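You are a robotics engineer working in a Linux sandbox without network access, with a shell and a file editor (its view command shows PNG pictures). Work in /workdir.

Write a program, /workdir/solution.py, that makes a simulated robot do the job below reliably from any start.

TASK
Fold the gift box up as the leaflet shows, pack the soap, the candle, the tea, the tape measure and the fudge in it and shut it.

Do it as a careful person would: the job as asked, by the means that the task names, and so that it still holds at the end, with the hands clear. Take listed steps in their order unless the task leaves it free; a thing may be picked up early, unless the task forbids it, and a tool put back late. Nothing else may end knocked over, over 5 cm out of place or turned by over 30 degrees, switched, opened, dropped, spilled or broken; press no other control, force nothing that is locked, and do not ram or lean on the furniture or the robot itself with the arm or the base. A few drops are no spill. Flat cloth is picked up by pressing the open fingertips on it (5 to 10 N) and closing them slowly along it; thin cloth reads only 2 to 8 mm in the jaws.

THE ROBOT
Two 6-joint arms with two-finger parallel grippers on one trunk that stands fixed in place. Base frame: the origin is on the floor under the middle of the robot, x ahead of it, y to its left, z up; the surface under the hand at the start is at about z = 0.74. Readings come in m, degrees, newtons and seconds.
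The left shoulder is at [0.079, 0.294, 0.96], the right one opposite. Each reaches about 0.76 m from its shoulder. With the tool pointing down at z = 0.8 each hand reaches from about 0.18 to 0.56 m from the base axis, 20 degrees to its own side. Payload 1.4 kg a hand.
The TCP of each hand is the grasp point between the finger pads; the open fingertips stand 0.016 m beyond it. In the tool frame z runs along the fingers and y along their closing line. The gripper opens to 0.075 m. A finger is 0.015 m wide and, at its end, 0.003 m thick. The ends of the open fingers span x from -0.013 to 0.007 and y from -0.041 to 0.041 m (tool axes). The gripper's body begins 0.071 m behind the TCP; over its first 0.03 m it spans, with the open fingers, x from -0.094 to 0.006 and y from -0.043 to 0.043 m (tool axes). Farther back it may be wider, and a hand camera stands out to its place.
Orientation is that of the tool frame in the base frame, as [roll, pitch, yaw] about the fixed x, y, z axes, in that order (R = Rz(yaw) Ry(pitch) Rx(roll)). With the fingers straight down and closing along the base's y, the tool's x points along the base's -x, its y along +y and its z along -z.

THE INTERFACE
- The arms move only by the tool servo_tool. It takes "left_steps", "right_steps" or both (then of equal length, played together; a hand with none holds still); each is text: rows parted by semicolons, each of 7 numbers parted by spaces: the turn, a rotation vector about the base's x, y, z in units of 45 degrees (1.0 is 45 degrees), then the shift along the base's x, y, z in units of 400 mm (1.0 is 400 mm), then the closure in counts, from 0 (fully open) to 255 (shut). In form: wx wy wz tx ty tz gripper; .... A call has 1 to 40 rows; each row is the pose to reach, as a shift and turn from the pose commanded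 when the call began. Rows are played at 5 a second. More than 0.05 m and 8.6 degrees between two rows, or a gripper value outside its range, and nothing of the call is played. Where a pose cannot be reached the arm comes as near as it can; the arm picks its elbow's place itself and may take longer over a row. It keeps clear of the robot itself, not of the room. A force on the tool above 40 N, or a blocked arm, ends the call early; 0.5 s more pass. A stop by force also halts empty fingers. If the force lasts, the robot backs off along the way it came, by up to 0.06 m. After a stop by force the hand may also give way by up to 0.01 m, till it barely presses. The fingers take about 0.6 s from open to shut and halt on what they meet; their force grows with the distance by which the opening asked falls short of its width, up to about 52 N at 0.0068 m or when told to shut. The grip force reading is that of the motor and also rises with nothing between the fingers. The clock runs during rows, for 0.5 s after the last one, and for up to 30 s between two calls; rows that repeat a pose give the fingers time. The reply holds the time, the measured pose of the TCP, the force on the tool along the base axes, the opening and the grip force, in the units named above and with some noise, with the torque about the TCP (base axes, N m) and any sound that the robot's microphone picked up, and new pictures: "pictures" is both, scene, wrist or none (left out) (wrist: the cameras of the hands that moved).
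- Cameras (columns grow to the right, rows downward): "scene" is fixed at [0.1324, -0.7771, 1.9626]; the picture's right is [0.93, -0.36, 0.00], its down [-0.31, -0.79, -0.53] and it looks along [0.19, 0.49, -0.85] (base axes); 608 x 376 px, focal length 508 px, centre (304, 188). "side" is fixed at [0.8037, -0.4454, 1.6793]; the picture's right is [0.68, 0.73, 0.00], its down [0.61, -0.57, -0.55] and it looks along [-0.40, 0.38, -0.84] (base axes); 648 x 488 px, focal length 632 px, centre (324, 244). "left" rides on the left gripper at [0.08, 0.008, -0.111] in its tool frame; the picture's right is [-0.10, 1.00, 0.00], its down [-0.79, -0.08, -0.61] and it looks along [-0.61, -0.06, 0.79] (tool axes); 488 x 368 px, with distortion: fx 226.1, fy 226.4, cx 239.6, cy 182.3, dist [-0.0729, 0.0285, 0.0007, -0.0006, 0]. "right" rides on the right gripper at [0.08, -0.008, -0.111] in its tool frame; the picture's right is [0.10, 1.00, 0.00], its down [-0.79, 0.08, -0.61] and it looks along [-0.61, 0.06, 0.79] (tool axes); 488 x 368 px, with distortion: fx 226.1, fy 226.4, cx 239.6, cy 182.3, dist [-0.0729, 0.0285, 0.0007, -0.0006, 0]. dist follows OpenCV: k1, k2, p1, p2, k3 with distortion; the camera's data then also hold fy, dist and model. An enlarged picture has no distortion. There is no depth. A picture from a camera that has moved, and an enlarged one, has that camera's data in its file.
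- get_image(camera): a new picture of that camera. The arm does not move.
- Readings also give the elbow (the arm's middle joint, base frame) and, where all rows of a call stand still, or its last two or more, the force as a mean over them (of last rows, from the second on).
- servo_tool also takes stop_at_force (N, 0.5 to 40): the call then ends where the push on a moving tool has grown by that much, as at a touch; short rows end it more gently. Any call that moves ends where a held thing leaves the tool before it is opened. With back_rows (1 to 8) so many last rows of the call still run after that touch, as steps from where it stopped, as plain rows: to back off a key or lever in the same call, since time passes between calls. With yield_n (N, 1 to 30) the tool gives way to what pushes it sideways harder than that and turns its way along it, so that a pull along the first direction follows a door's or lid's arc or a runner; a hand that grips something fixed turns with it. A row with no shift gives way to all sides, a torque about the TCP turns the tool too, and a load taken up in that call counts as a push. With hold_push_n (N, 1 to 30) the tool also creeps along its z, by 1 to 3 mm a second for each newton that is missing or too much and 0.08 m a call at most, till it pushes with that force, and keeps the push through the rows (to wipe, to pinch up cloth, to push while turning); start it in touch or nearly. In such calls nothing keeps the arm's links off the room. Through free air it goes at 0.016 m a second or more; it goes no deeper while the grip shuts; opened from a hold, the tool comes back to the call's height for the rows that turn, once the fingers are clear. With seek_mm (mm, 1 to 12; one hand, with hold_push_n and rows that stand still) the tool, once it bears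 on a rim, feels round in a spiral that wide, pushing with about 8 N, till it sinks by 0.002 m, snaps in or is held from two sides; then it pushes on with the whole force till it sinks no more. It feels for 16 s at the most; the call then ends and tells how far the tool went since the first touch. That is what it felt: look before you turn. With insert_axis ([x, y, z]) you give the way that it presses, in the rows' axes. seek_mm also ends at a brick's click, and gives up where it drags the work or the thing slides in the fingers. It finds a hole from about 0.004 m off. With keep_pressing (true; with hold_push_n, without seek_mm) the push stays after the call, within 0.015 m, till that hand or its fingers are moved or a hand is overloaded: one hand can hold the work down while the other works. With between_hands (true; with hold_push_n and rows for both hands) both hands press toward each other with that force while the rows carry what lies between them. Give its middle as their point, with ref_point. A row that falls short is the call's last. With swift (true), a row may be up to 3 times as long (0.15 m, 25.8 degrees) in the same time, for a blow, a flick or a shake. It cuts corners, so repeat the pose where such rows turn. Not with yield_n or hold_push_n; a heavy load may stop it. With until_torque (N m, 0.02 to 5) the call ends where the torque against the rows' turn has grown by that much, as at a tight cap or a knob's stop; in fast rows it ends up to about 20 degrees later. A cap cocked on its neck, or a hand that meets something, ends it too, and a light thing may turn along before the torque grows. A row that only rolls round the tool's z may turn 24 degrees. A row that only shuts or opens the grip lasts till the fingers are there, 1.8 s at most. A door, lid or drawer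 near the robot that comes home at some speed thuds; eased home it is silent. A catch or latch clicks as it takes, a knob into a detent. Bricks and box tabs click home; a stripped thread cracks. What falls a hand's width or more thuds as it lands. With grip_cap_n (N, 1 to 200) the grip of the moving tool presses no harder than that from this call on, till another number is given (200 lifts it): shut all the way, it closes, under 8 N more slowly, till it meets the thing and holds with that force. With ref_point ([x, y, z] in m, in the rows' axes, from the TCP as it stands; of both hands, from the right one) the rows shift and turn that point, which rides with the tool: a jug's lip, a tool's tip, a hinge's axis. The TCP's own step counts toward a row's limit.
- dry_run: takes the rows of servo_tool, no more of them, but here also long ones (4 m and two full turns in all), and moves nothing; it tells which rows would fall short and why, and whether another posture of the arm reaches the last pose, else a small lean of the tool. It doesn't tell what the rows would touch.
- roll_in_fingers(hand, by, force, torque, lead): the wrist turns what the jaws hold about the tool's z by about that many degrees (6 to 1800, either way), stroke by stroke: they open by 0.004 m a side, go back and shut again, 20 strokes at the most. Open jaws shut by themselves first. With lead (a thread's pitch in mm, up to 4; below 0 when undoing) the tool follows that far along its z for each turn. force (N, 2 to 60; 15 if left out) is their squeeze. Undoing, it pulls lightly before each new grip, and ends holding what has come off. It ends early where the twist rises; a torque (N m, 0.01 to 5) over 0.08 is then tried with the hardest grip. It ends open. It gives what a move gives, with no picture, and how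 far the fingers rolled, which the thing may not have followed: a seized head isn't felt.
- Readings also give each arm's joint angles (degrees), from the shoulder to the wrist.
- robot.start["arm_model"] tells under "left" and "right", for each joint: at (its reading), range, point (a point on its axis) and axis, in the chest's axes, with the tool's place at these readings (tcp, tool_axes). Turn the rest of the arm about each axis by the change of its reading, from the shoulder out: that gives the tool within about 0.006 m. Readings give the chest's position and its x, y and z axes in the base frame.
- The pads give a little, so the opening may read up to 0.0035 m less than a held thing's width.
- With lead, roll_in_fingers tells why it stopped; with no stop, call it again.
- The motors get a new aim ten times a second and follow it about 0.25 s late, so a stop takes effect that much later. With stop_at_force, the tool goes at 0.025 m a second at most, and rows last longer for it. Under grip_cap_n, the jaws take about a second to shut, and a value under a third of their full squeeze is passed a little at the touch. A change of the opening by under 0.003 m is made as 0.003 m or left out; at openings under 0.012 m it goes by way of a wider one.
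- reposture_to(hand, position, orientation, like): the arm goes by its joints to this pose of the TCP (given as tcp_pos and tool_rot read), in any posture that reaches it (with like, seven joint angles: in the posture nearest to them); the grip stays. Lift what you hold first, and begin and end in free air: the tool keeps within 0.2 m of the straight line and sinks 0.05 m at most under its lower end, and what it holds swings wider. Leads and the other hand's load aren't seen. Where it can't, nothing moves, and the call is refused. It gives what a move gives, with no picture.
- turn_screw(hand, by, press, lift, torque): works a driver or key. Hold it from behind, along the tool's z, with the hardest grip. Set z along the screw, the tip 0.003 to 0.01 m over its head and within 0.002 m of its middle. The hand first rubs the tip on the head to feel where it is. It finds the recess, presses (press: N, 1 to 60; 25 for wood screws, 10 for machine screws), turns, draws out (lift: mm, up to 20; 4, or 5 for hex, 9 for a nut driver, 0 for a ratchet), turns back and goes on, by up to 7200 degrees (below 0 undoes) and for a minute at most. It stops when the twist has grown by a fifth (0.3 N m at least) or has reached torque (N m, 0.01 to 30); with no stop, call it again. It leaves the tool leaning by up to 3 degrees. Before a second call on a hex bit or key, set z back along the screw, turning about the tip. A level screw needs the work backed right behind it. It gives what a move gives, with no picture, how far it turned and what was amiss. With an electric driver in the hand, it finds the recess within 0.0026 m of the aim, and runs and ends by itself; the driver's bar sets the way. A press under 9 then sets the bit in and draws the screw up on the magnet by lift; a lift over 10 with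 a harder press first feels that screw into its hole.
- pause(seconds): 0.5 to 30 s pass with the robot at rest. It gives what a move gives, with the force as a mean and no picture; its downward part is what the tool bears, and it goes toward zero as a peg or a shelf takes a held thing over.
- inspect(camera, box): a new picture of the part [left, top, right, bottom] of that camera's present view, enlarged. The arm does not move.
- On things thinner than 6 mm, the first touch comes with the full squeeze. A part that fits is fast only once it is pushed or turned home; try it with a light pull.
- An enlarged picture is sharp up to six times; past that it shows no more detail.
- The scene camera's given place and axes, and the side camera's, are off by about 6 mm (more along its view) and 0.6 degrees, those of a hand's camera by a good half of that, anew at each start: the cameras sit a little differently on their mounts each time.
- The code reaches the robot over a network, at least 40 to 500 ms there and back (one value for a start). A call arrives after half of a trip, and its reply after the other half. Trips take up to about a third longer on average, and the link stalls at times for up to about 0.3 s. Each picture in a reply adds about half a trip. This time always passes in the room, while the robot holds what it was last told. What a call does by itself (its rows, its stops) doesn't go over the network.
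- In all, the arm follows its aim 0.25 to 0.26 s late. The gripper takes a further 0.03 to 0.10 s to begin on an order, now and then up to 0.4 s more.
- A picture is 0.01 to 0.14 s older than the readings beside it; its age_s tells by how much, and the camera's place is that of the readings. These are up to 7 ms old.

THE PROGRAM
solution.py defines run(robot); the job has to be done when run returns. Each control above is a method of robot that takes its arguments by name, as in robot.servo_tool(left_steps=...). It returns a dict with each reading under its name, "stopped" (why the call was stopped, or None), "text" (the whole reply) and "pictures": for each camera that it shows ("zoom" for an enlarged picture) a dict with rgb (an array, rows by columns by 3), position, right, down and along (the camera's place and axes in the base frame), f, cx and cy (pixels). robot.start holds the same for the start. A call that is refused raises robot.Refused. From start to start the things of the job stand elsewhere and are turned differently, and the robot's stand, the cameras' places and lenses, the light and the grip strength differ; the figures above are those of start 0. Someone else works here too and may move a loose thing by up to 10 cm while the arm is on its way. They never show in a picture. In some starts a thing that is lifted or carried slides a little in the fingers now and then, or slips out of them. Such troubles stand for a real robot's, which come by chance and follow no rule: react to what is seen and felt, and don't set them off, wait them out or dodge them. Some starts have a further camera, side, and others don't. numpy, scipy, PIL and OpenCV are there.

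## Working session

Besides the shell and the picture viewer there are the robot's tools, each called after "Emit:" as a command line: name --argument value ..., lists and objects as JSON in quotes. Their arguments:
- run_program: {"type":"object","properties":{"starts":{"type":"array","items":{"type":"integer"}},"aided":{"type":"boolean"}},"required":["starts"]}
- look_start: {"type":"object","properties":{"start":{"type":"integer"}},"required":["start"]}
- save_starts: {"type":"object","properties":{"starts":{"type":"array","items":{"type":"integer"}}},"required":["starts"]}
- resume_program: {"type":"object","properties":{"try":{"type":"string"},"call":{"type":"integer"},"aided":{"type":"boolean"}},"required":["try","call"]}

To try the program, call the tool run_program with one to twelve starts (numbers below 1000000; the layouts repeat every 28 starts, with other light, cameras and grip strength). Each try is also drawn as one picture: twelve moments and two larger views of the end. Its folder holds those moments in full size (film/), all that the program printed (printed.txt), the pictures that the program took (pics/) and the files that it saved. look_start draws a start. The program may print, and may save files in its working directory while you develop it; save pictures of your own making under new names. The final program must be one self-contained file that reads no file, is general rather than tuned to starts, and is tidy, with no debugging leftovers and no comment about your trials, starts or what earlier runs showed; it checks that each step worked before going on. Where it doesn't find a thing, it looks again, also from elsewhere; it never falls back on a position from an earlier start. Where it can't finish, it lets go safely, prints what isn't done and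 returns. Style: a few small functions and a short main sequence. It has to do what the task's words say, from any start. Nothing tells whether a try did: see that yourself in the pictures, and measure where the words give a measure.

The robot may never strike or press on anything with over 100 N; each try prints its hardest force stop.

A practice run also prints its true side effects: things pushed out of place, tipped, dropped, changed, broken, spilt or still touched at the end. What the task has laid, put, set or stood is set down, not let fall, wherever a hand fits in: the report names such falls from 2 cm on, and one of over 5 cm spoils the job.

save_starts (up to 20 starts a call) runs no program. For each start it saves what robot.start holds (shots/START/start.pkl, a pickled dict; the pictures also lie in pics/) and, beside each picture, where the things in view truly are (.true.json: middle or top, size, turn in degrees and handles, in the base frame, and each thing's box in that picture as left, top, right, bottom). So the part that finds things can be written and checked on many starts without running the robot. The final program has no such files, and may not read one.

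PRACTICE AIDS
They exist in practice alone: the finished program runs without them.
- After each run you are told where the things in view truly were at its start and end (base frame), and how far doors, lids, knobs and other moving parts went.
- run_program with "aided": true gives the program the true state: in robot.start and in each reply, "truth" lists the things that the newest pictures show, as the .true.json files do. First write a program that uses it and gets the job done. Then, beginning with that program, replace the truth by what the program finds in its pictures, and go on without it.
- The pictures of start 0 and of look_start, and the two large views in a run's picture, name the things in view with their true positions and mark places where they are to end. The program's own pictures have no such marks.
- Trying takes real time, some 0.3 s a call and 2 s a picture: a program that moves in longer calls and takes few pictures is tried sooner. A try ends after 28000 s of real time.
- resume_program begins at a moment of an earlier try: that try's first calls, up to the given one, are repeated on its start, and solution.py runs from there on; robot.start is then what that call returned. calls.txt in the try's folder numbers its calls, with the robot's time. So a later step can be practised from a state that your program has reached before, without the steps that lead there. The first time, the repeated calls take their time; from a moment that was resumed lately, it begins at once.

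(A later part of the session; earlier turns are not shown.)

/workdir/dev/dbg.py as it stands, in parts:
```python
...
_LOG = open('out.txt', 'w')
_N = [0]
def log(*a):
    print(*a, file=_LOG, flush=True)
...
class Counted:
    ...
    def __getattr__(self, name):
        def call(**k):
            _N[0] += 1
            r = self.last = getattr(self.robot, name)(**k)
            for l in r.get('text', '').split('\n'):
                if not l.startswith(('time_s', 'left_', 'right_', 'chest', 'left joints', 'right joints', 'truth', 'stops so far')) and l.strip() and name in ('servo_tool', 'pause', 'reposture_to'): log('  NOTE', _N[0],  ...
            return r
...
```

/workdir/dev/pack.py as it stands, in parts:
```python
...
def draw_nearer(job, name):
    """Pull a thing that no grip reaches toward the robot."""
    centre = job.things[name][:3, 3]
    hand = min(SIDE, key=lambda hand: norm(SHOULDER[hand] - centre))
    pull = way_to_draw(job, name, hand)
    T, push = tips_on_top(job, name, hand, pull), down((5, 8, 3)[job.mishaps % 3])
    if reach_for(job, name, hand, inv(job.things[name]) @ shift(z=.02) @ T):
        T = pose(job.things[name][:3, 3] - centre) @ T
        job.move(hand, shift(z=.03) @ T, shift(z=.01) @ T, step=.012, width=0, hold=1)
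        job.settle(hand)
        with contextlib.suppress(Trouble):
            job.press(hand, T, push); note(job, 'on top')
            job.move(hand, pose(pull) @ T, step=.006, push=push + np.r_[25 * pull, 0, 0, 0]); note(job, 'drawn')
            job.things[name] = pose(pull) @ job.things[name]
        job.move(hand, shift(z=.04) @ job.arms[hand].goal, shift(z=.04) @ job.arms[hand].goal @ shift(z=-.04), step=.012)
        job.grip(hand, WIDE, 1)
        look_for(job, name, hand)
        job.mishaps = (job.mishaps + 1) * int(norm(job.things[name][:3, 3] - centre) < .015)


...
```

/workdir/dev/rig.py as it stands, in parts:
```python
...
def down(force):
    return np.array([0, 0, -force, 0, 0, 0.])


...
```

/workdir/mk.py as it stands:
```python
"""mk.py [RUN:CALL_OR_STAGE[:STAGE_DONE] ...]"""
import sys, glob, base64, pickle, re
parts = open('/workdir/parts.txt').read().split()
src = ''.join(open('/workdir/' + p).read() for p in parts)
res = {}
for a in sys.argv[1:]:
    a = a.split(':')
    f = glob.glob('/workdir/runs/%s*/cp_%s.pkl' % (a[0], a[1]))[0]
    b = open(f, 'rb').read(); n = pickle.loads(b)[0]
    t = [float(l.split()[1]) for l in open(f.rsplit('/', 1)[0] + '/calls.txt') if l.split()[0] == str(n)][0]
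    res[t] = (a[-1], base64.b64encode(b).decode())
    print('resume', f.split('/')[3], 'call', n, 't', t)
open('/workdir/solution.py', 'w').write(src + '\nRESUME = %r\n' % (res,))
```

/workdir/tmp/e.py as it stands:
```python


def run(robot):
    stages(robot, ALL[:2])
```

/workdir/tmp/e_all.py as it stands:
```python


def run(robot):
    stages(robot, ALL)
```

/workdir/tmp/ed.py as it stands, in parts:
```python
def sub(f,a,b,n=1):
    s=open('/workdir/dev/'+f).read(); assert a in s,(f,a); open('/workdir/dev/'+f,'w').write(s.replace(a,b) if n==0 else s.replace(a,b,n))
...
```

```bash
cd /workdir && python3 - <<'EOF'
import sys; sys.path.insert(0,'tmp')
from ed import sub, cut
sub('pack.py', "down((5, 8, 3)[job.mishaps % 3])", "down((3, 6)[job.mishaps % 2])")
sub('dbg.py', "            _N[0] += 1\n", "            _N[0] += 1\n            if _N[0] > MAXCALLS: raise RuntimeError('too many calls')\n")
sub('dbg.py', "_N = [0]\n", "_N = [0]; MAXCALLS = 1080\n")
EOF
for f in runs/08[4-9]*/out.txt runs/09[0-4]*/out.txt; do awk -v f=$f '/picked/{p=NR; l=$0} /left the tool/{if (NR-p<4 && p) print f, substr(l,1,40), substr($0,1,120)}' $f; done | head; echo; grep -H " moved " runs/08[4-9]*/out.txt runs/09[0-4]*/out.txt | python3 -c "
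import sys,re
for l in sys.stdin:
    m=re.search(r'moved (-?\d+),(-?\d+),',l)
    if m and (int(m[1])**2+int(m[2])**2)**.5>35 and 'tea moved' not in l: print(l[5:150].rstrip())
" | head -40
```

```text
runs/084_start7/out.txt [42 98s] picked soap  | l -112,343,5 d -   NOTE 44 stopped in row 22 (left hand): the held thing left the tool; the commanded pose is now the measured one [-1.3,
runs/088_start0/out.txt [83 224s] picked fudge  | r -190,218,8 d   NOTE 84 stopped in row 4 (right hand): the held thing left the tool; the commanded pose is now the measured one [0.7, 
runs/088_start0/out.txt [83 224s] picked fudge  | r -190,218,8 d trying again: stopped in row 4 (right hand): the held thing left the tool;
runs/088_start0/out.txt [92 243s] picked fudge  | r -188,222,10    NOTE 93 stopped in row 4 (right hand): the held thing left the tool; the commanded pose is now the measured one [-0.2,
runs/088_start0/out.txt [92 243s] picked fudge  | r -188,222,10  trying again: stopped in row 4 (right hand): the held thing left the tool;
runs/088_start13/out.txt [807 1862s] picked soap  | l 112,569,2 d   NOTE 808 stopped in row 5 (left hand): the held thing left the tool; the commanded pose is now the measured one [-0.3,
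runs/088_start13/out.txt [807 1862s] picked soap  | l 112,569,2 d trying again: stopped in row 5 (left hand): the held thing left the tool; 
runs/092_start76/out.txt [684 1761s] picked fudge  | r 122,573,6    NOTE 686 stopped in row 9 (right hand): the held thing left the tool; the commanded pose is now the measured one [0.6,
runs/092_start76/out.txt [684 1761s] picked fudge  | r 122,573,6  trying again: stopped in row 9 (right hand): the held thing left the tool;

084_start1/out.txt:[60 129s] tape measure moved 66,44,11 err -2,-3,2 z 749
084_start10/out.txt:[130 329s 0.8] look moved -58,17,-24 fits 321/2 err 1,0,0.4
084_start33/out.txt:[72 164s] candle moved -67,73,-0 err 1,-0,-2 z 750
084_start7/out.txt:[47 108s] soap moved -118,46,72 err 6,-3,0 z 750
088_start1/out.txt:[752 1746s] candle moved -88,-11,0 err 3,6,-5 z 750
088_start1/out.txt:[1056 2400s 2.5] look moved -260,-54,-30 fits 2/98 UNSURE err 517,877,-110.3 BOXWRONG
088_start10/out.txt:[87 210s] tape measure moved 75,26,28 err -3,2,-0 z 749
088_start10/out.txt:[137 348s 0.9] look moved -62,16,-25 fits 322/3 err 1,1,0.2 LF=0.7(-3.4)
088_start10/out.txt:[961 2593s 0.7] look moved -11,-53,1 fits 117/10 err -3,2,0.4
088_start10/out.txt:[975 2638s 0.8] look moved -13,-61,2 fits 146/15 err -2,-8,1.0 BOXWRONG
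088_start10/out.txt:[990 2671s 2.5] look moved -26,-91,-0 fits 85/56 UNSURE err -5,-35,-0.2 BOXWRONG
088_start12/out.txt:[57 110s] soap moved -85,45,-4 err -3,0,-0 z 750
088_start13/out.txt:[58 128s] soap moved 22,-60,-3 err -4,5,1 z 750
088_start13/out.txt:[434 934s 2.7] look moved -39,6,-5 fits 241/58 UNSURE err -1,0,0.5 RS=80.9(+6.7)! LBE=-13.1(+5.9)
088_start4/out.txt:[45 120s] candle moved 33,-18,0 err -2,2,-3 z 750
088_start4/out.txt:[977 2464s 2.8] look moved 19,-120,15 fits 213/29 err 2,-1,0.1
088_start4/out.txt:[1011 2533s 3.4] look moved 1,40,-5 fits 19/222 UNSURE err 17,191,-7.5 BOXWRONG FW=89.4(-3.8) IW=89.5(+0.4)
088_start8/out.txt:[833 1966s 3.3] look moved 11,-141,6 fits 268/12 err -1,-1,0.1
088_start8/out.txt:[917 2158s 3.2] look moved -10,-97,0 fits 223/54 UNSURE err -1,-1,0.1
088_start9/out.txt:[1010 2385s 2.5] look moved 16,-53,13 fits 109/31 UNSURE err -6,2,-0.6
088_start9/out.txt:[1044 2442s 2.9] look moved 9,-118,3 fits 53/78 UNSURE err -8,15,-4.0 BOXWRONG FW=89.4(-3.8) IW=89.5(-0.8)
092_start58/out.txt:[58 125s] soap moved 50,46,9 err -3,-2,0 z 750
092_start70/out.txt:[79 158s] candle moved -57,-29,0 err -2,2,5 z 750
092_start70/out.txt:[86 177s] candle moved -12,-54,0 err -2,-1,1 z 750
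092_start71/out.txt:[286 698s 3.1] look moved 204,134,-2 fits 1/16 UNSURE err 169,-384,87.7 BOXWRONG
092_start71/out.txt:[290 698s 2.4] look moved 7,54,8 fits 12/51 UNSURE err 115,-374,95.5 BOXWRONG
092_start71/out.txt:[294 698s 2.7] look moved -35,-6,-7 fits 1/81 UNSURE err 124,-409,88.2 BOXWRONG
092_start72/out.txt:[717 1831s] soap moved -31,84,-2 err 2,0,-1 z 750
092_start72/out.txt:[784 1995s 0.6] look moved -4,-49,-2 fits 310/6 err -0,-0,-0.2
092_start72/out.txt:[817 2074s 0.7] look moved -3,-58,2 fits 333/12 err -0,0,-0.7
092_start72/out.txt:[849 2155s 0.8] look moved -2,-60,1 fits 336/10 err -0,-1,-0.2
092_start72/out.txt:[906 2302s 0.7] look moved 4,-85,2 fits 273/7 err -2,-1,-0.1 IW=89.5(+0.7) LF=80.3(-9.0)! RLW=83.8(+4.0)
092_start72/out.txt:[933 2370s 2.5] look moved -35,-29,-20 fits 218/36 err -2,-1,-0.9 LF=75.9(-4.9) IW=89.5(+0.6)
092_start72/out.txt:[1043 2656s 2.9] look moved 4,71,2 fits 97/158 UNSURE err -0,169,0.8 BOXWRONG RLW=84.5(-8.4)! RS=89.2(-12.8)!
092_start72/out.txt:[1077 2741s 3.3] look moved 2,63,-1 fits 94/127 UNSURE err 1,228,-0.3 BOXWRONG RS=89.2(-7.6)! RLW=84.5(-6.5)!
092_start75/out.txt:[624 1635s] tape measure moved 2,-68,-6 err 0,3,-4 z 749
092_start76/out.txt:[689 1770s] fudge moved -54,189,19 err 2,-2,0 z 750
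092_start77/out.txt:[45 123s] candle moved 35,59,-0 err -0,2,-6 z 750
092_start78/out.txt:[61 146s] tape measure moved 83,3,0 err -4,-0,1 z 749
```

```bash
cd /workdir && cp tmp/e_all.py tmp/e.py && python3 mk.py && cat tmp/smoke.py | head -30; cat tmp/simall.sh; rm -rf /tmp/dev_095; cp -r dev /tmp/dev_095; (time tmp/simall.sh 068_start5) 2>&1 | tail -30 | cut -c1-200
```

```text
"""runs solution.py's run() against a dummy robot to catch plain errors"""
import os, sys, pickle, glob, numpy as np, cv2
os.makedirs('/tmp/smoke', exist_ok=True); os.chdir('/tmp/smoke')
ns = {}; exec(compile(open('/workdir/solution.py').read(), 'solution.py', 'exec'), ns)
S = pickle.load(open('/workdir/shots/2/start.pkl', 'rb'))
class R:
    class Refused(Exception): pass
    def __init__(s): s.start = dict(S, time_s=next(iter(ns['RESUME']), 0), pictures={} if ns['RESUME'] else S['pictures']); s.n = 0
    def __getattr__(s, name):
        def call(**k):
            s.n += 1
            if s.n > int(sys.argv[1]): raise SystemExit
            return dict(S, text='', stopped=None, truth=[], pictures=dict(S['pictures'], zoom=S['pictures']['scene']))
        return call
try: ns['run'](R())
except SystemExit: pass
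print(open('out.txt').read()[-int(sys.argv[2]) if len(sys.argv) > 2 else -600:])
#!/bin/bash
printf '%s\n' "$@" | OMP_NUM_THREADS=1 OPENBLAS_NUM_THREADS=1 xargs -P 2 -I{} sh -c 'python3 tmp/sim.py {} > /tmp/sim_{}.txt 2>&1'
for r in "$@"; do echo "$r $(grep -o 'edge [0-9.]*' runs/$r/out.txt | head -1): drags $(grep -c '^drag' /tmp/sim_$r.txt) leads $(grep -c '^lead' /tmp/sim_$r.txt) draws $(grep -c '^draw' /tmp/sim_$r.txt) leeway $(grep -c '!!' /tmp/sim_$r.txt) cpu $(grep '^==' /tmp/sim_$r.txt | awk '{s+=$5} END {print s}') $(grep '^==' /tmp/sim_$r.txt | tail -1) $(grep 'TROUBLE\|Error' /tmp/sim_$r.txt | head -1)"; done
068_start5 edge 0.300: drags 0 leads 6 draws 2 leeway 0 cpu 41 == shut 1693s cpu 3 

real	0m42.045s
user	0m40.328s
sys	0m1.131s
```

```bash
cd /workdir && grep -o "edge 0\.[0-9]*" runs/068_start*/out.txt runs/088*/out.txt runs/092*/out.txt | sed 's/runs.//; s/.out.txt:edge//' | sort -k2 -n | tr '\n' ' '; echo; time tmp/simall.sh $(grep -o "edge 0\.[0-9]*" runs/068_start*/out.txt runs/092*/out.txt | sed 's/runs.//; s/.out.txt:edge//' | sort -k2 -n -r | head -6 | cut -d' ' -f1)
```

```text
092_start72 0.156 088_start13 0.200 092_start77 0.200 088_start0 0.204 088_start12 0.208 068_start7 0.216 088_start7 0.216 088_start1 0.222 092_start78 0.238 088_start8 0.240 088_start3 0.252 092_start76 0.254 068_start9 0.256 088_start9 0.256 068_start4 0.260 088_start4 0.260 092_start67 0.266 088_start6 0.286 068_start6 0.290 092_start71 0.294 092_start73 0.296 092_start75 0.298 068_start5 0.300 088_start33 0.300 092_start61 0.300 092_start70 0.302 068_start25 0.340 092_start74 0.340 068_start2 0.344 092_start58 0.344 068_start10 0.352 088_start10 0.352 
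068_start10 edge 0.352: drags 1 leads 4 draws 0 leeway 3 cpu 26 == shut 1575s cpu 1 
092_start58 edge 0.344: drags 1 leads 5 draws 1 leeway 0 cpu 33 == shut 1603s cpu 1 
068_start2 edge 0.344: drags 1 leads 5 draws 1 leeway 0 cpu 33 == shut 1582s cpu 1 
092_start74 edge 0.340: drags 1 leads 7 draws 0 leeway 0 cpu 32 == shut 1719s cpu 1 
068_start25 edge 0.340: drags 1 leads 6 draws 1 leeway 0 cpu 36 == shut 1704s cpu 1 
092_start70 edge 0.302: drags 0 leads 6 draws 0 leeway 0 cpu 30 == shut 1586s cpu 2 
real	1m42.159s
user	3m13.729s
sys	0m6.761s
```

Emit:
run_program --starts '[84,85,87,88,90,91,92,93,94,97,72,77]' --aided true

```text
start 84: the program ran to its end; ended at 2005 s after 779 calls; force stops 2, the hardest at 40 N; side effects: none; picture: runs/095_start84/film.png
truly, at the start (base frame, m): gift box middle [0.37, 0.001, 0.741], turned -175.0 degrees; soap middle [0.335, 0.28, 0.75], turned -122.0 degrees; gift box inside top [0.371, -0.001, 0.743], turned -175.0 degrees; candle middle [0.581, 0.314, 0.75], turned -38.0 degrees; tea middle [0.545, 0.156, 0.75], turned 18.0 degrees; tape measure middle [0.319, -0.452, 0.749], turned 124.0 degrees; fudge middle [0.574, -0.197, 0.75], turned -90.0 degrees; gift box lid flap middle [0.401, -0.332, 0.741], turned to 0.0 degrees (shut 90.0, open 0.0); gift box right lid wing middle [0.291, -0.238, 0.741], turned to 0.0 degrees (shut 90.0, open 0.0); gift box lid middle [0.391, -0.226, 0.741], turned to 0.0 degrees (shut 90.0, open 0.0); gift box left lid wing middle [0.492, -0.22, 0.741], turned to 0.0 degrees (shut 90.0, open 0.0); gift box inner wall middle [0.355, 0.171, 0.741], turned to 0.0 degrees (shut 90.0, open 0.0); gift box right back ear middle [0.27, -0.125, 0.741], turned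 to 0.0 degrees (shut 90.0, open 0.0); gift box wall top middle [0.357, 0.144, 0.741], turned to -0.0 degrees (shut 90.0, open 0.0); gift box back wall middle [0.381, -0.115, 0.741], turned to -0.0 degrees (shut 90.0, open 0.0); gift box right front ear middle [0.249, 0.107, 0.741], turned to -0.0 degrees (shut 90.0, open 0.0)
truly, at the end (base frame, m): gift box middle [0.463, 0.045, 0.741], turned 177.0 degrees; tea middle [0.508, 0.091, 0.753], turned -2.0 degrees
truly, parts that move: gift box lid flap turns from 90 (shut) to 0 (open) degrees: 0 at the start, 0 to 127.4 on the way, 86.2 at the end; gift box right lid wing turns from 90 (shut) to 0 (open) degrees: 0 at the start, 0 to 167.3 on the way, 90.3 at the end; gift box lid turns from 90 (shut) to 0 (open) degrees: 0 at the start, -1.1 to 93.7 on the way, 93.7 at the end; gift box left lid wing turns from 90 (shut) to 0 (open) degrees: 0 at the start, 0 to 166 on the way, 88.9 at the end; gift box inner wall turns from 90 (shut) to 0 (open) degrees: 0 at the start, -0.1 to 110 on the way, 98 at the end; gift box right back ear turns from 90 (shut) to 0 (open) degrees: 0 at the start, -24.9 to 163.5 on the way, 89.5 at the end; gift box wall top turns from 90 (shut) to 0 (open) degrees: -0 at the start, -0.6 to 96.9 on the way, 81.1 at the end; gift box back wall turns from 90 (shut) to 0 (open) degrees: -0 at the start, -0.4 to 90.6 on the way, 88.5 at the end

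start 85: the program ran to its end; ended at 1803 s after 778 calls; force stops 2, the hardest at 40 N; side effects: none; picture: runs/095_start85/film.png
truly, at the start (base frame, m): gift box middle [0.38, 0.093, 0.741], turned 156.0 degrees; soap middle [0.312, 0.461, 0.75], turned 132.0 degrees; gift box inside top [0.379, 0.091, 0.743], turned 156.0 degrees; candle middle [0.427, 0.374, 0.75], turned 95.0 degrees; tea middle [0.545, 0.331, 0.75], turned 177.0 degrees; tape measure middle [0.326, -0.393, 0.749], turned -90.0 degrees; fudge middle [0.54, -0.351, 0.75], turned 144.0 degrees; gift box right front ear middle [0.326, 0.245, 0.741], turned to -0.0 degrees (shut 90.0, open 0.0); gift box wall top middle [0.439, 0.225, 0.741], turned to -0.0 degrees (shut 90.0, open 0.0); gift box front wall middle [0.427, 0.199, 0.741], turned to -0.0 degrees (shut 90.0, open 0.0); gift box inner wall middle [0.45, 0.25, 0.741], turned to 0.0 degrees (shut 90.0, open 0.0); gift box right side middle [0.279, 0.138, 0.741], turned to 0.0 degrees (shut 90.0, open 0.0); gift box lid flap middle [0.245, -0.212, 0.741], turned to 0.0 degrees (shut 90.0, open 0.0); gift box left front ear middle [0.529, 0.155, 0.741], turned to -0.0 degrees (shut 90.0, open 0.0); gift box left lid wing middle [0.379, -0.159, 0.741], turned to 0.0 degrees (shut 90.0, open 0.0); gift box right back ear middle [0.232, 0.032, 0.741], turned to 0.0 degrees (shut 90.0, open 0.0)
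truly, at the end (base frame, m): gift box middle [0.404, -0.016, 0.741], turned 179.0 degrees
truly, parts that move: gift box right front ear turns from 90 (shut) to 0 (open) degrees: -0 at the start, -30 to 160.6 on the way, 89.6 at the end; gift box wall top turns from 90 (shut) to 0 (open) degrees: -0 at the start, -0 to 97.5 on the way, 80.9 at the end; gift box front wall turns from 90 (shut) to 0 (open) degrees: -0 at the start, -1.6 to 90.8 on the way, 89.5 at the end; gift box inner wall turns from 90 (shut) to 0 (open) degrees: 0 at the start, -0.3 to 107.9 on the way, 98.2 at the end; gift box right side turns from 90 (shut) to 0 (open) degrees: 0 at the start, 0 to 149.1 on the way, 88.8 at the end; gift box lid flap turns from 90 (shut) to 0 (open) degrees: 0 at the start, 0 to 124 on the way, 91.2 at the end; gift box left front ear turns from 90 (shut) to 0 (open) degrees: -0 at the start, -28.4 to 160.7 on the way, 89.6 at the end; gift box left lid wing turns from 90 (shut) to 0 (open) degrees: 0 at the start, 0 to 167.1 on the way, 88.8 at the end

start 87: the program ran to its end; ended at 2087 s after 948 calls; force stops 3, the hardest at 40 N; side effects: none; picture: runs/095_start87/film.png
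truly, at the start (base frame, m): gift box middle [0.401, 0.141, 0.741], turned -175.0 degrees; soap middle [0.341, 0.383, 0.75], turned 49.0 degrees; gift box inside top [0.402, 0.14, 0.743], turned -175.0 degrees; candle middle [0.473, 0.549, 0.75], turned -160.0 degrees; tea middle [0.447, 0.423, 0.75], turned 102.0 degrees; tape measure middle [0.409, -0.384, 0.749], turned 166.0 degrees; fudge middle [0.347, -0.302, 0.75], turned 177.0 degrees; gift box inner wall middle [0.388, 0.313, 0.741], turned to 0.0 degrees (shut 90.0, open 0.0); gift box wall top middle [0.39, 0.285, 0.741], turned to -0.0 degrees (shut 90.0, open 0.0); gift box front wall middle [0.392, 0.257, 0.741], turned to -0.0 degrees (shut 90.0, open 0.0); gift box right front ear middle [0.281, 0.25, 0.741], turned to -0.0 degrees (shut 90.0, open 0.0); gift box left front ear middle [0.503, 0.267, 0.741], turned to -0.0 degrees (shut 90.0, open 0.0); gift box right side middle [0.291, 0.133, 0.741], turned to 0.0 degrees (shut 90.0, open 0.0); gift box lid flap middle [0.428, -0.191, 0.741], turned to 0.0 degrees (shut 90.0, open 0.0); gift box left side middle [0.512, 0.15, 0.741], turned to 0.0 degrees (shut 90.0, open 0.0); gift box right lid wing middle [0.319, -0.096, 0.741], turned to 0.0 degrees (shut 90.0, open 0.0)
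truly, at the end (base frame, m): 
truly, parts that move: gift box inner wall turns from 90 (shut) to 0 (open) degrees: 0 at the start, -0.4 to 111.9 on the way, 90.8 at the end; gift box wall top turns from 90 (shut) to 0 (open) degrees: -0 at the start, -0.4 to 97.3 on the way, 88.4 at the end; gift box front wall turns from 90 (shut) to 0 (open) degrees: -0 at the start, -1.7 to 90.7 on the way, 89.4 at the end; gift box right front ear turns from 90 (shut) to 0 (open) degrees: -0 at the start, -27.6 to 159.9 on the way, 89.6 at the end; gift box left front ear turns from 90 (shut) to 0 (open) degrees: -0 at the start, -30 to 160.9 on the way, 89.6 at the end; gift box right side turns from 90 (shut) to 0 (open) degrees: 0 at the start, 0 to 148.2 on the way, 90.1 at the end; gift box lid flap turns from 90 (shut) to 0 (open) degrees: 0 at the start, 0 to 129.4 on the way, 87.4 at the end; gift box left side turns from 90 (shut) to 0 (open) degrees: 0 at the start, 0 to 149.1 on the way, 89.5 at the end

start 88: the program ran to its end; ended at 2304 s after 1011 calls; force stops 5, the hardest at 40 N; side effects: none; picture: runs/095_start88/film.png
truly, at the start (base frame, m): gift box middle [0.444, 0.082, 0.741], turned -149.0 degrees; soap middle [0.673, 0.398, 0.75], turned -88.0 degrees; gift box inside top [0.445, 0.08, 0.743], turned -149.0 degrees; candle middle [0.528, 0.436, 0.75], turned 18.0 degrees; tea middle [0.317, 0.33, 0.75], turned -117.0 degrees; tape measure middle [0.51, -0.372, 0.749], turned 36.0 degrees; fudge middle [0.316, -0.167, 0.75], turned 99.0 degrees; gift box right side middle [0.349, 0.024, 0.741], turned to -0.0 degrees (shut 90.0, open 0.0); gift box right back ear middle [0.409, -0.075, 0.741], turned to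 0.0 degrees (shut 90.0, open 0.0); gift box inner wall middle [0.356, 0.229, 0.741], turned to 0.0 degrees (shut 90.0, open 0.0); gift box right front ear middle [0.289, 0.125, 0.741], turned to -0.0 degrees (shut 90.0, open 0.0); gift box wall top middle [0.37, 0.205, 0.741], turned to 0.0 degrees (shut 90.0, open 0.0); gift box front wall middle [0.384, 0.181, 0.741], turned to -0.0 degrees (shut 90.0, open 0.0); gift box left front ear middle [0.479, 0.24, 0.742], turned to -0.0 degrees (shut 90.0, open 0.0); gift box back wall middle [0.505, -0.018, 0.741], turned to 0.0 degrees (shut 90.0, open 0.0); gift box right lid wing middle [0.477, -0.168, 0.741], turned to 0.0 degrees (shut 90.0, open 0.0)
truly, at the end (base frame, m): gift box middle [0.41, 0.015, 0.741], turned 179.0 degrees; tea middle [0.452, 0.058, 0.753], turned 178.0 degrees
truly, parts that move: gift box right side turns from 90 (shut) to 0 (open) degrees: -0 at the start, -0 to 149.7 on the way, 88.8 at the end; gift box right back ear turns from 90 (shut) to 0 (open) degrees: 0 at the start, -31.9 to 163.5 on the way, 89.3 at the end; gift box inner wall turns from 90 (shut) to 0 (open) degrees: 0 at the start, -0.2 to 110.1 on the way, 97.9 at the end; gift box right front ear turns from 90 (shut) to 0 (open) degrees: -0 at the start, -31.5 to 160.5 on the way, 89.6 at the end; gift box wall top turns from 90 (shut) to 0 (open) degrees: 0 at the start, -0.3 to 97.5 on the way, 81.2 at the end; gift box front wall turns from 90 (shut) to 0 (open) degrees: -0 at the start, -2.3 to 90.6 on the way, 89.5 at the end; gift box left front ear turns from 90 (shut) to 0 (open) degrees: -0 at the start, -29 to 161.2 on the way, 89.6 at the end; gift box back wall turns from 90 (shut) to 0 (open) degrees: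 0 at the start, -1.6 to 90.5 on the way, 86.7 at the end

start 90: the program ran to its end; ended at 1844 s after 795 calls; force stops 1, the hardest at 40 N; side effects: none; picture: runs/095_start90/film.png
truly, at the start (base frame, m): gift box middle [0.475, 0.12, 0.741], turned 156.0 degrees; soap middle [0.416, 0.468, 0.75], turned -36.0 degrees; gift box inside top [0.474, 0.118, 0.743], turned 156.0 degrees; candle middle [0.592, 0.562, 0.75], turned -60.0 degrees; tea middle [0.754, 0.336, 0.75], turned 39.0 degrees; tape measure middle [0.433, -0.287, 0.749], turned -128.0 degrees; fudge middle [0.572, -0.341, 0.75], turned 95.0 degrees; gift box lid flap middle [0.341, -0.186, 0.741], turned to 0.0 degrees (shut 90.0, open 0.0); gift box left lid wing middle [0.475, -0.132, 0.741], turned to 0.0 degrees (shut 90.0, open 0.0); gift box right front ear middle [0.42, 0.272, 0.741], turned to -0.0 degrees (shut 90.0, open 0.0); gift box lid middle [0.384, -0.089, 0.741], turned to 0.0 degrees (shut 90.0, open 0.0)
truly, at the end (base frame, m): gift box middle [0.442, 0.149, 0.741], turned -177.0 degrees; soap middle [0.492, 0.132, 0.753], turned 92.0 degrees; gift box inside top [0.442, 0.148, 0.743], turned -177.0 degrees; candle middle [0.435, 0.096, 0.753], turned 80.0 degrees; tea middle [0.477, 0.197, 0.753], turned 2.0 degrees; tape measure middle [0.394, 0.142, 0.752], turned 3.0 degrees; fudge middle [0.407, 0.2, 0.753], turned -178.0 degrees
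truly, parts that move: gift box lid flap turns from 90 (shut) to 0 (open) degrees: 0 at the start, 0 to 126.2 on the way, 45 at the end; gift box left lid wing turns from 90 (shut) to 0 (open) degrees: 0 at the start, 0 to 164.5 on the way, 90.6 at the end; gift box right front ear turns from 90 (shut) to 0 (open) degrees: -0 at the start, -28.7 to 160.1 on the way, 89.6 at the end; gift box lid turns from 90 (shut) to 0 (open) degrees: 0 at the start, -1 to 87.5 on the way, 54.4 at the end; gift box right side turns from 90 (shut) to 0 (open) degrees: 0 at the start, 0 to 148.9 on the way, 89.1 at the end; gift box front wall turns from 90 (shut) to 0 (open) degrees: -0 at the start, -1.1 to 91.3 on the way, 89.4 at the end; gift box wall top turns from 90 (shut) to 0 (open) degrees: -0 at the start, -0.2 to 97.1 on the way, 88.3 at the end; gift box inner wall turns from 90 (shut) to 0 (open) degrees: 0 at the start, -0.3 to 110.2 on the way, 90.8 at the end

start 91: the program ran to its end; ended at 240 s after 109 calls; force stops 0; side effects: none; picture: runs/095_start91/film.png
truly, at the start (base frame, m): gift box middle [0.442, 0.101, 0.741], turned -4.0 degrees; soap middle [0.36, 0.45, 0.75], turned 153.0 degrees; gift box inside top [0.443, 0.103, 0.743], turned -4.0 degrees; candle middle [0.269, 0.243, 0.75], turned -145.0 degrees; tea middle [0.62, 0.418, 0.75], turned 2.0 degrees; tape measure middle [0.436, -0.398, 0.749], turned 7.0 degrees; fudge middle [0.495, -0.316, 0.75], turned -62.0 degrees; gift box left back ear middle [0.341, 0.225, 0.741], turned to 0.0 degrees (shut 90.0, open 0.0); gift box left side middle [0.332, 0.11, 0.741], turned to 0.0 degrees (shut 90.0, open 0.0); gift box back wall middle [0.452, 0.217, 0.741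], turned to -0.0 degrees (shut 90.0, open 0.0); gift box left lid wing middle [0.36, 0.339, 0.741], turned to 0.0 degrees (shut 90.0, open 0.0); gift box lid middle [0.46, 0.327, 0.741], turned to 0.0 degrees (shut 90.0, open 0.0); gift box left front ear middle [0.323, -0.008, 0.741], turned to -0.0 degrees (shut 90.0, open 0.0); gift box right back ear middle [0.562, 0.208, 0.741], turned to 0.0 degrees (shut 90.0, open 0.0); gift box front wall middle [0.433, -0.015, 0.741], turned to -0.0 degrees (shut 90.0, open 0.0); gift box right side middle [0.553, 0.092, 0.741], turned to 0.0 degrees (shut 90.0, open 0.0)
truly, at the end (base frame, m): gift box middle [0.442, 0.101, 0.741], turned -4.0 degrees; soap middle [0.257, 0.561, 0.75], turned -118.0 degrees; gift box inside top [0.443, 0.103, 0.743], turned -4.0 degrees; candle middle [0.269, 0.243, 0.75], turned -145.0 degrees; tea middle [0.345, 0.56, 0.75], turned 30.0 degrees; tape measure middle [0.272, -0.52, 0.749], turned 30.0 degrees; fudge middle [0.365, -0.519, 0.75], turned -29.0 degrees; gift box left lid wing middle [0.36, 0.339, 0.741], turned to 0.0 degrees (shut 90.0, open 0.0); gift box lid flap middle [0.468, 0.434, 0.741], turned to 0.0 degrees (shut 90.0, open 0.0)
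truly, parts that move: gift box left back ear turns from 90 (shut) to 0 (open) degrees: 0 at the start, 0 to 0 on the way, 0 at the end; gift box left side turns from 90 (shut) to 0 (open) degrees: 0 at the start, 0 to 0 on the way, 0 at the end; gift box back wall turns from 90 (shut) to 0 (open) degrees: -0 at the start, -0 to -0 on the way, -0 at the end; gift box left lid wing turns from 90 (shut) to 0 (open) degrees: 0 at the start, 0 to 0 on the way, 0 at the end; gift box lid turns from 90 (shut) to 0 (open) degrees: 0 at the start, 0 to 0 on the way, 0 at the end; gift box left front ear turns from 90 (shut) to 0 (open) degrees: -0 at the start, -0 to -0 on the way, -0 at the end; gift box right back ear turns from 90 (shut) to 0 (open) degrees: 0 at the start, 0 to 0 on the way, 0 at the end; gift box front wall turns from 90 (shut) to 0 (open) degrees: -0 at the start, -0 to -0 on the way, -0 at the end

start 92: the program ran to its end; ended at 2847 s after 1080 calls; force stops 3, the hardest at 40 N; side effects: none; picture: runs/095_start92/film.png
truly, at the start (base frame, m): gift box middle [0.424, 0.001, 0.741], turned -173.0 degrees; soap middle [0.319, 0.248, 0.75], turned 177.0 degrees; gift box inside top [0.424, -0.001, 0.743], turned -173.0 degrees; candle middle [0.412, 0.268, 0.75], turned 73.0 degrees; tea middle [0.542, 0.242, 0.75], turned -84.0 degrees; tape measure middle [0.35, -0.38, 0.749], turned 42.0 degrees; fudge middle [0.391, -0.501, 0.75], turned 57.0 degrees; gift box right front ear middle [0.298, 0.103, 0.741], turned to -0.0 degrees (shut 90.0, open 0.0); gift box right back ear middle [0.329, -0.128, 0.741], turned to 0.0 degrees (shut 90.0, open 0.0); gift box right lid wing middle [0.353, -0.241, 0.741],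 turned to 0.0 degrees (shut 90.0, open 0.0); gift box front wall middle [0.408, 0.116, 0.741], turned to -0.0 degrees (shut 90.0, open 0.0); gift box wall top middle [0.405, 0.144, 0.741], turned to -0.0 degrees (shut 90.0, open 0.0); gift box back wall middle [0.439, -0.114, 0.741], turned to -0.0 degrees (shut 90.0, open 0.0); gift box inner wall middle [0.401, 0.171, 0.741], turned to 0.0 degrees (shut 90.0, open 0.0); gift box lid middle [0.453, -0.224, 0.741], turned to 0.0 degrees (shut 90.0, open 0.0); gift box right side middle [0.313, -0.013, 0.741], turned to 0.0 degrees (shut 90.0, open 0.0)
truly, at the end (base frame, m): gift box middle [0.45, -0.019, 0.741], turned 176.0 degrees; soap middle [0.497, -0.042, 0.753], turned 87.0 degrees; gift box inside top [0.45, -0.021, 0.743], turned 176.0 degrees; candle middle [0.438, -0.068, 0.753], turned 151.0 degrees; tea middle [0.495, 0.02, 0.753], turned 177.0 degrees; tape measure middle [0.4, -0.02, 0.752], turned 87.0 degrees; fudge middle [0.418, 0.033, 0.753], turned -4.0 degrees; gift box lid middle [0.443, -0.133, 0.865], turned to 47.1 degrees (shut 90.0, open 0.0); gift box right lid wing middle [0.361, -0.109, 0.866], turned to 87.5 degrees (shut 90.0, open 0.0); gift box back wall middle [0.443, -0.127, 0.76], turned to 49.2 degrees (shut 90.0, open 0.0); gift box left lid wing middle [0.526, -0.119, 0.866], turned to 87.9 degrees (shut 90.0, open 0.0); gift box right back ear middle [0.385, -0.104, 0.766], turned to 88.8 degrees (shut 90.0, open 0.0); gift box left back ear middle [0.504, -0.112, 0.766], turned to 88.9 degrees (shut 90.0, open 0.0); gift box lid flap middle [0.444, -0.106, 0.96], turned to 56.9 degrees (shut 90.0, open 0.0); gift box right side middle [0.363, -0.014, 0.766], turned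 to 89.1 degrees (shut 90.0, open 0.0); gift box left side middle [0.536, -0.025, 0.766], turned to 89.1 degrees (shut 90.0, open 0.0)
truly, parts that move: gift box right front ear turns from 90 (shut) to 0 (open) degrees: -0 at the start, -42.8 to 160.2 on the way, 89.6 at the end; gift box right back ear turns from 90 (shut) to 0 (open) degrees: 0 at the start, -43.1 to 163.1 on the way, 88.8 at the end; gift box right lid wing turns from 90 (shut) to 0 (open) degrees: 0 at the start, 0 to 167.7 on the way, 87.5 at the end; gift box front wall turns from 90 (shut) to 0 (open) degrees: -0 at the start, -1.2 to 90.6 on the way, 89.4 at the end; gift box wall top turns from 90 (shut) to 0 (open) degrees: -0 at the start, -0.2 to 97.4 on the way, 87.2 at the end; gift box back wall turns from 90 (shut) to 0 (open) degrees: -0 at the start, -2.7 to 90.6 on the way, 49.2 at the end; gift box inner wall turns from 90 (shut) to 0 (open) degrees: 0 at the start, -0.2 to 108.8 on the way, 92 at the end; gift box lid turns from 90 (shut) to 0 (open) degrees: 0 at the start, -1.1 to 82.7 on the way, 47.1 at the end

start 93: the program ran to its end; ended at 2096 s after 885 calls; force stops 3, the hardest at 40 N; side effects: none; picture: runs/095_start93/film.png
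truly, at the start (base frame, m): gift box middle [0.444, 0.094, 0.741], turned -162.0 degrees; soap middle [0.428, 0.338, 0.75], turned -156.0 degrees; gift box inside top [0.445, 0.092, 0.743], turned -162.0 degrees; candle middle [0.647, 0.34, 0.75], turned -106.0 degrees; tea middle [0.467, 0.443, 0.75], turned -174.0 degrees; tape measure middle [0.32, -0.241, 0.749], turned -99.0 degrees; fudge middle [0.573, -0.307, 0.75], turned 162.0 degrees; gift box right back ear middle [0.375, -0.051, 0.741], turned to 0.0 degrees (shut 90.0, open 0.0); gift box right side middle [0.339, 0.059, 0.741], turned to 0.0 degrees (shut 90.0, open 0.0); gift box right lid wing middle [0.42, -0.157, 0.741], turned to 0.0 degrees (shut 90.0, open 0.0); gift box back wall middle [0.481, -0.017, 0.741], turned to -0.0 degrees (shut 90.0, open 0.0); gift box right front ear middle [0.302, 0.17, 0.741], turned to -0.0 degrees (shut 90.0, open 0.0); gift box lid middle [0.515, -0.122, 0.741], turned to 0.0 degrees (shut 90.0, open 0.0); gift box front wall middle [0.408, 0.204, 0.741], turned to -0.0 degrees (shut 90.0, open 0.0); gift box inner wall middle [0.391, 0.257, 0.741], turned to 0.0 degrees (shut 90.0, open 0.0); gift box lid flap middle [0.549, -0.223, 0.741], turned to 0.0 degrees (shut 90.0, open 0.0)
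truly, at the end (base frame, m): gift box middle [0.424, 0.004, 0.741], turned 177.0 degrees; soap middle [0.316, 0.463, 0.75], turned -150.0 degrees; gift box inside top [0.424, 0.003, 0.743], turned 177.0 degrees; candle middle [0.431, 0.55, 0.75], turned 30.0 degrees; tea middle [0.322, 0.554, 0.75], turned -120.0 degrees; tape measure middle [0.394, -0.561, 0.749], turned -30.0 degrees; fudge middle [0.305, -0.56, 0.75], turned 119.0 degrees; gift box lid flap middle [0.407, -0.329, 0.742], turned to 0.0 degrees (shut 90.0, open 0.0); gift box right lid wing middle [0.311, -0.221, 0.742], turned to 0.1 degrees (shut 90.0, open 0.0)
truly, parts that move: gift box right back ear turns from 90 (shut) to 0 (open) degrees: 0 at the start, -24.4 to 163.3 on the way, 89.5 at the end; gift box right side turns from 90 (shut) to 0 (open) degrees: 0 at the start, 0 to 147.3 on the way, 82.6 at the end; gift box right lid wing turns from 90 (shut) to 0 (open) degrees: 0 at the start, 0 to 0.2 on the way, 0.1 at the end; gift box back wall turns from 90 (shut) to 0 (open) degrees: -0 at the start, -1.5 to 0.2 on the way, 0.1 at the end; gift box right front ear turns from 90 (shut) to 0 (open) degrees: -0 at the start, -24.2 to 160.3 on the way, 87.9 at the end; gift box lid turns from 90 (shut) to 0 (open) degrees: 0 at the start, 0 to 1.2 on the way, 0 at the end; gift box front wall turns from 90 (shut) to 0 (open) degrees: -0 at the start, -0.2 to 92.5 on the way, 51.6 at the end; gift box inner wall turns from 90 (shut) to 0 (open) degrees: 0 at the start, -0.4 to 120.6 on the way, 71.7 at the end

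start 94: the program ran to its end; ended at 2626 s after 1077 calls; force stops 4, the hardest at 40 N; side effects: none; picture: runs/095_start94/film.png
truly, at the start (base frame, m): gift box middle [0.531, 0.075, 0.741], turned 153.0 degrees; soap middle [0.416, 0.338, 0.75], turned 52.0 degrees; gift box inside top [0.53, 0.073, 0.743], turned 153.0 degrees; candle middle [0.667, 0.327, 0.75], turned -81.0 degrees; tea middle [0.563, 0.348, 0.75], turned -1.0 degrees; tape measure middle [0.517, -0.313, 0.749], turned -168.0 degrees; fudge middle [0.736, -0.309, 0.75], turned 160.0 degrees; gift box right lid wing middle [0.335, -0.083, 0.741], turned to 0.0 degrees (shut 90.0, open 0.0); gift box right back ear middle [0.379, 0.023, 0.741], turned to 0.0 degrees (shut 90.0, open 0.0); gift box lid middle [0.426, -0.127, 0.741], turned to 0.0 degrees (shut 90.0, open 0.0); gift box right side middle [0.432, 0.126, 0.741], turned to 0.0 degrees (shut 90.0, open 0.0); gift box lid flap middle [0.377, -0.221, 0.741], turned to 0.0 degrees (shut 90.0, open 0.0); gift box back wall middle [0.477, -0.028, 0.741], turned to -0.0 degrees (shut 90.0, open 0.0); gift box right front ear middle [0.486, 0.23, 0.741], turned to -0.0 degrees (shut 90.0, open 0.0); gift box left lid wing middle [0.514, -0.176, 0.741], turned to 0.0 degrees (shut 90.0, open 0.0); gift box left back ear middle [0.576, -0.079, 0.741], turned to 0.0 degrees (shut 90.0, open 0.0)
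truly, at the end (base frame, m): gift box middle [0.493, 0.058, 0.741], turned 171.0 degrees; soap middle [0.546, 0.034, 0.753], turned -100.0 degrees; gift box inside top [0.492, 0.056, 0.743], turned 171.0 degrees; candle middle [0.48, 0.011, 0.753], turned -131.0 degrees; tea middle [0.547, 0.101, 0.753], turned -9.0 degrees; tape measure middle [0.452, 0.058, 0.752], turned -7.0 degrees; fudge middle [0.477, 0.115, 0.753], turned 170.0 degrees
truly, parts that move: gift box right lid wing turns from 90 (shut) to 0 (open) degrees: 0 at the start, 0 to 169.6 on the way, 91.9 at the end; gift box right back ear turns from 90 (shut) to 0 (open) degrees: 0 at the start, -44 to 163.1 on the way, 89.5 at the end; gift box lid turns from 90 (shut) to 0 (open) degrees: 0 at the start, -1.1 to 86.9 on the way, 86 at the end; gift box right side turns from 90 (shut) to 0 (open) degrees: 0 at the start, 0 to 153 on the way, 91.3 at the end; gift box lid flap turns from 90 (shut) to 0 (open) degrees: 0 at the start, 0 to 127.2 on the way, 90.8 at the end; gift box back wall turns from 90 (shut) to 0 (open) degrees: -0 at the start, -2.8 to 90.5 on the way, 86.8 at the end; gift box right front ear turns from 90 (shut) to 0 (open) degrees: -0 at the start, -43.6 to 160.8 on the way, 89.6 at the end; gift box left lid wing turns from 90 (shut) to 0 (open) degrees: 0 at the start, 0 to 167 on the way, 92.1 at the end

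start 97: the program ran to its end; ended at 2238 s after 949 calls; force stops 3, the hardest at 40 N; side effects: none; picture: runs/095_start97/film.png
truly, at the start (base frame, m): gift box middle [0.376, -0.247, 0.741], turned 20.0 degrees; soap middle [0.318, 0.227, 0.75], turned 83.0 degrees; gift box inside top [0.375, -0.245, 0.743], turned 20.0 degrees; candle middle [0.42, 0.179, 0.75], turned 41.0 degrees; tea middle [0.406, 0.364, 0.75], turned -57.0 degrees; tape measure middle [0.476, -0.503, 0.749], turned -16.0 degrees; fudge middle [0.352, -0.525, 0.75], turned 58.0 degrees; gift box left side middle [0.271, -0.284, 0.741], turned to 0.0 degrees (shut 90.0, open 0.0); gift box lid middle [0.3, -0.033, 0.741], turned to -0.0 degrees (shut 90.0, open 0.0); gift box lid flap middle [0.264, 0.068, 0.741], turned to 0.0 degrees (shut 90.0, open 0.0); gift box left lid wing middle [0.203, -0.063, 0.741], turned to 0.0 degrees (shut 90.0, open 0.0); gift box left back ear middle [0.233, -0.175, 0.741], turned to 0.0 degrees (shut 90.0, open 0.0); gift box right lid wing middle [0.394, 0.004, 0.741], turned to 0.0 degrees (shut 90.0, open 0.0); gift box left front ear middle [0.311, -0.395, 0.741], turned to -0.0 degrees (shut 90.0, open 0.0); gift box back wall middle [0.337, -0.137, 0.741], turned to -0.0 degrees (shut 90.0, open 0.0); gift box front wall middle [0.415, -0.356, 0.741], turned to -0.0 degrees (shut 90.0, open 0.0)
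truly, at the end (base frame, m): gift box middle [0.438, 0.028, 0.741], turned 3.0 degrees; candle middle [0.444, 0.081, 0.753], turned 18.0 degrees; tape measure middle [0.489, 0.036, 0.752], turned 2.0 degrees; fudge middle [0.481, -0.019, 0.753], turned -176.0 degrees
truly, parts that move: gift box left side turns from 90 (shut) to 0 (open) degrees: 0 at the start, 0 to 145.6 on the way, 91.2 at the end; gift box lid turns from 90 (shut) to 0 (open) degrees: -0 at the start, -1.1 to 93.2 on the way, 93.2 at the end; gift box lid flap turns from 90 (shut) to 0 (open) degrees: 0 at the start, 0 to 125.5 on the way, 86.8 at the end; gift box left lid wing turns from 90 (shut) to 0 (open) degrees: 0 at the start, 0 to 169.6 on the way, 91.5 at the end; gift box left back ear turns from 90 (shut) to 0 (open) degrees: 0 at the start, -20.7 to 162.9 on the way, 89.9 at the end; gift box right lid wing turns from 90 (shut) to 0 (open) degrees: 0 at the start, 0 to 165.7 on the way, 89.7 at the end; gift box left front ear turns from 90 (shut) to 0 (open) degrees: -0 at the start, -20.5 to 159.9 on the way, 89.6 at the end; gift box back wall turns from 90 (shut) to 0 (open) degrees: -0 at the start, -0.8 to 90.5 on the way, 89 at the end

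start 72: the program ran to its end; ended at 2114 s after 838 calls; force stops 1, the hardest at 40 N; side effects: none; picture: runs/095_start72/film.png
truly, at the start (base frame, m): gift box middle [0.33, 0.12, 0.741], turned -155.0 degrees; soap middle [0.357, 0.344, 0.75], turned 43.0 degrees; gift box inside top [0.33, 0.118, 0.743], turned -155.0 degrees; candle middle [0.595, 0.401, 0.75], turned -35.0 degrees; tea middle [0.485, 0.372, 0.75], turned -91.0 degrees; tape measure middle [0.398, -0.37, 0.749], turned -25.0 degrees; fudge middle [0.277, -0.307, 0.75], turned -164.0 degrees; gift box right back ear middle [0.279, -0.032, 0.741], turned to 0.0 degrees (shut 90.0, open 0.0); gift box right lid wing middle [0.337, -0.132, 0.741], turned to 0.0 degrees (shut 90.0, open 0.0); gift box right side middle [0.229, 0.072, 0.741], turned to 0.0 degrees (shut 90.0, open 0.0); gift box back wall middle [0.379, 0.015, 0.741], turned to -0.0 degrees (shut 90.0, open 0.0); gift box lid middle [0.427, -0.086, 0.741], turned to 0.0 degrees (shut 90.0, open 0.0); gift box left back ear middle [0.479, 0.062, 0.741], turned to 0.0 degrees (shut 90.0, open 0.0); gift box right front ear middle [0.179, 0.178, 0.741], turned to -0.0 degrees (shut 90.0, open 0.0); gift box lid flap middle [0.472, -0.182, 0.741], turned to 0.0 degrees (shut 90.0, open 0.0); gift box left lid wing middle [0.519, -0.046, 0.741], turned to 0.0 degrees (shut 90.0, open 0.0)
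truly, at the end (base frame, m): gift box middle [0.439, -0.032, 0.741], turned -177.0 degrees; tea middle [0.476, 0.012, 0.753], turned -178.0 degrees; fudge middle [0.404, 0.02, 0.753], turned -178.0 degrees
truly, parts that move: gift box right back ear turns from 90 (shut) to 0 (open) degrees: 0 at the start, -30.3 to 163.3 on the way, 89.3 at the end; gift box right lid wing turns from 90 (shut) to 0 (open) degrees: 0 at the start, 0 to 166 on the way, 88.9 at the end; gift box right side turns from 90 (shut) to 0 (open) degrees: 0 at the start, 0 to 149.2 on the way, 88.7 at the end; gift box back wall turns from 90 (shut) to 0 (open) degrees: -0 at the start, -1.7 to 90.5 on the way, 86.5 at the end; gift box lid turns from 90 (shut) to 0 (open) degrees: 0 at the start, -1.1 to 85.9 on the way, 82.9 at the end; gift box left back ear turns from 90 (shut) to 0 (open) degrees: 0 at the start, -32.1 to 163.7 on the way, 89.3 at the end; gift box right front ear turns from 90 (shut) to 0 (open) degrees: -0 at the start, -29.9 to 160.1 on the way, 89.6 at the end; gift box lid flap turns from 90 (shut) to 0 (open) degrees: 0 at the start, 0 to 131.6 on the way, 91.2 at the end

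start 77: the program ran to its end; ended at 2085 s after 805 calls; force stops 0; side effects: none; picture: runs/095_start77/film.png
truly, at the start (base frame, m): gift box middle [0.438, 0.064, 0.741], turned -163.0 degrees; soap middle [0.365, 0.34, 0.75], turned 65.0 degrees; gift box inside top [0.439, 0.062, 0.743], turned -163.0 degrees; candle middle [0.437, 0.462, 0.75], turned -41.0 degrees; tea middle [0.547, 0.324, 0.75], turned 30.0 degrees; tape measure middle [0.327, -0.419, 0.749], turned -131.0 degrees; fudge middle [0.273, -0.215, 0.75], turned -91.0 degrees; gift box right back ear middle [0.367, -0.08, 0.741], turned to 0.0 degrees (shut 90.0, open 0.0); gift box inner wall middle [0.387, 0.227, 0.741], turned to 0.0 degrees (shut 90.0, open 0.0); gift box wall top middle [0.395, 0.201, 0.741], turned to -0.0 degrees (shut 90.0, open 0.0); gift box front wall middle [0.403, 0.175, 0.741], turned to -0.0 degrees (shut 90.0, open 0.0); gift box right front ear middle [0.297, 0.142, 0.741], turned to -0.0 degrees (shut 90.0, open 0.0); gift box right side middle [0.332, 0.03, 0.741], turned to 0.0 degrees (shut 90.0, open 0.0); gift box right lid wing middle [0.411, -0.187, 0.741], turned to 0.0 degrees (shut 90.0, open 0.0); gift box back wall middle [0.473, -0.047, 0.741], turned to -0.0 degrees (shut 90.0, open 0.0); gift box left front ear middle [0.509, 0.209, 0.741], turned to -0.0 degrees (shut 90.0, open 0.0)
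truly, at the end (base frame, m): gift box middle [0.455, 0.042, 0.741], turned -171.0 degrees; candle middle [0.446, -0.013, 0.753], turned 37.0 degrees; tape measure middle [0.405, 0.025, 0.752], turned 11.0 degrees; fudge middle [0.412, 0.088, 0.753], turned -172.0 degrees
truly, parts that move: gift box right back ear turns from 90 (shut) to 0 (open) degrees: 0 at the start, -27.3 to 163.5 on the way, 89.5 at the end; gift box inner wall turns from 90 (shut) to 0 (open) degrees: 0 at the start, -0.1 to 110.5 on the way, 97.6 at the end; gift box wall top turns from 90 (shut) to 0 (open) degrees: -0 at the start, -0.3 to 97.3 on the way, 81.5 at the end; gift box front wall turns from 90 (shut) to 0 (open) degrees: -0 at the start, -0.7 to 91.3 on the way, 89.5 at the end; gift box right front ear turns from 90 (shut) to 0 (open) degrees: -0 at the start, -27 to 160.5 on the way, 89.6 at the end; gift box right side turns from 90 (shut) to 0 (open) degrees: 0 at the start, 0 to 147.9 on the way, 91.3 at the end; gift box right lid wing turns from 90 (shut) to 0 (open) degrees: 0 at the start, 0 to 169.1 on the way, 89.6 at the end; gift box back wall turns from 90 (shut) to 0 (open) degrees: -0 at the start, -1.2 to 90.5 on the way, 86.5 at the end
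```

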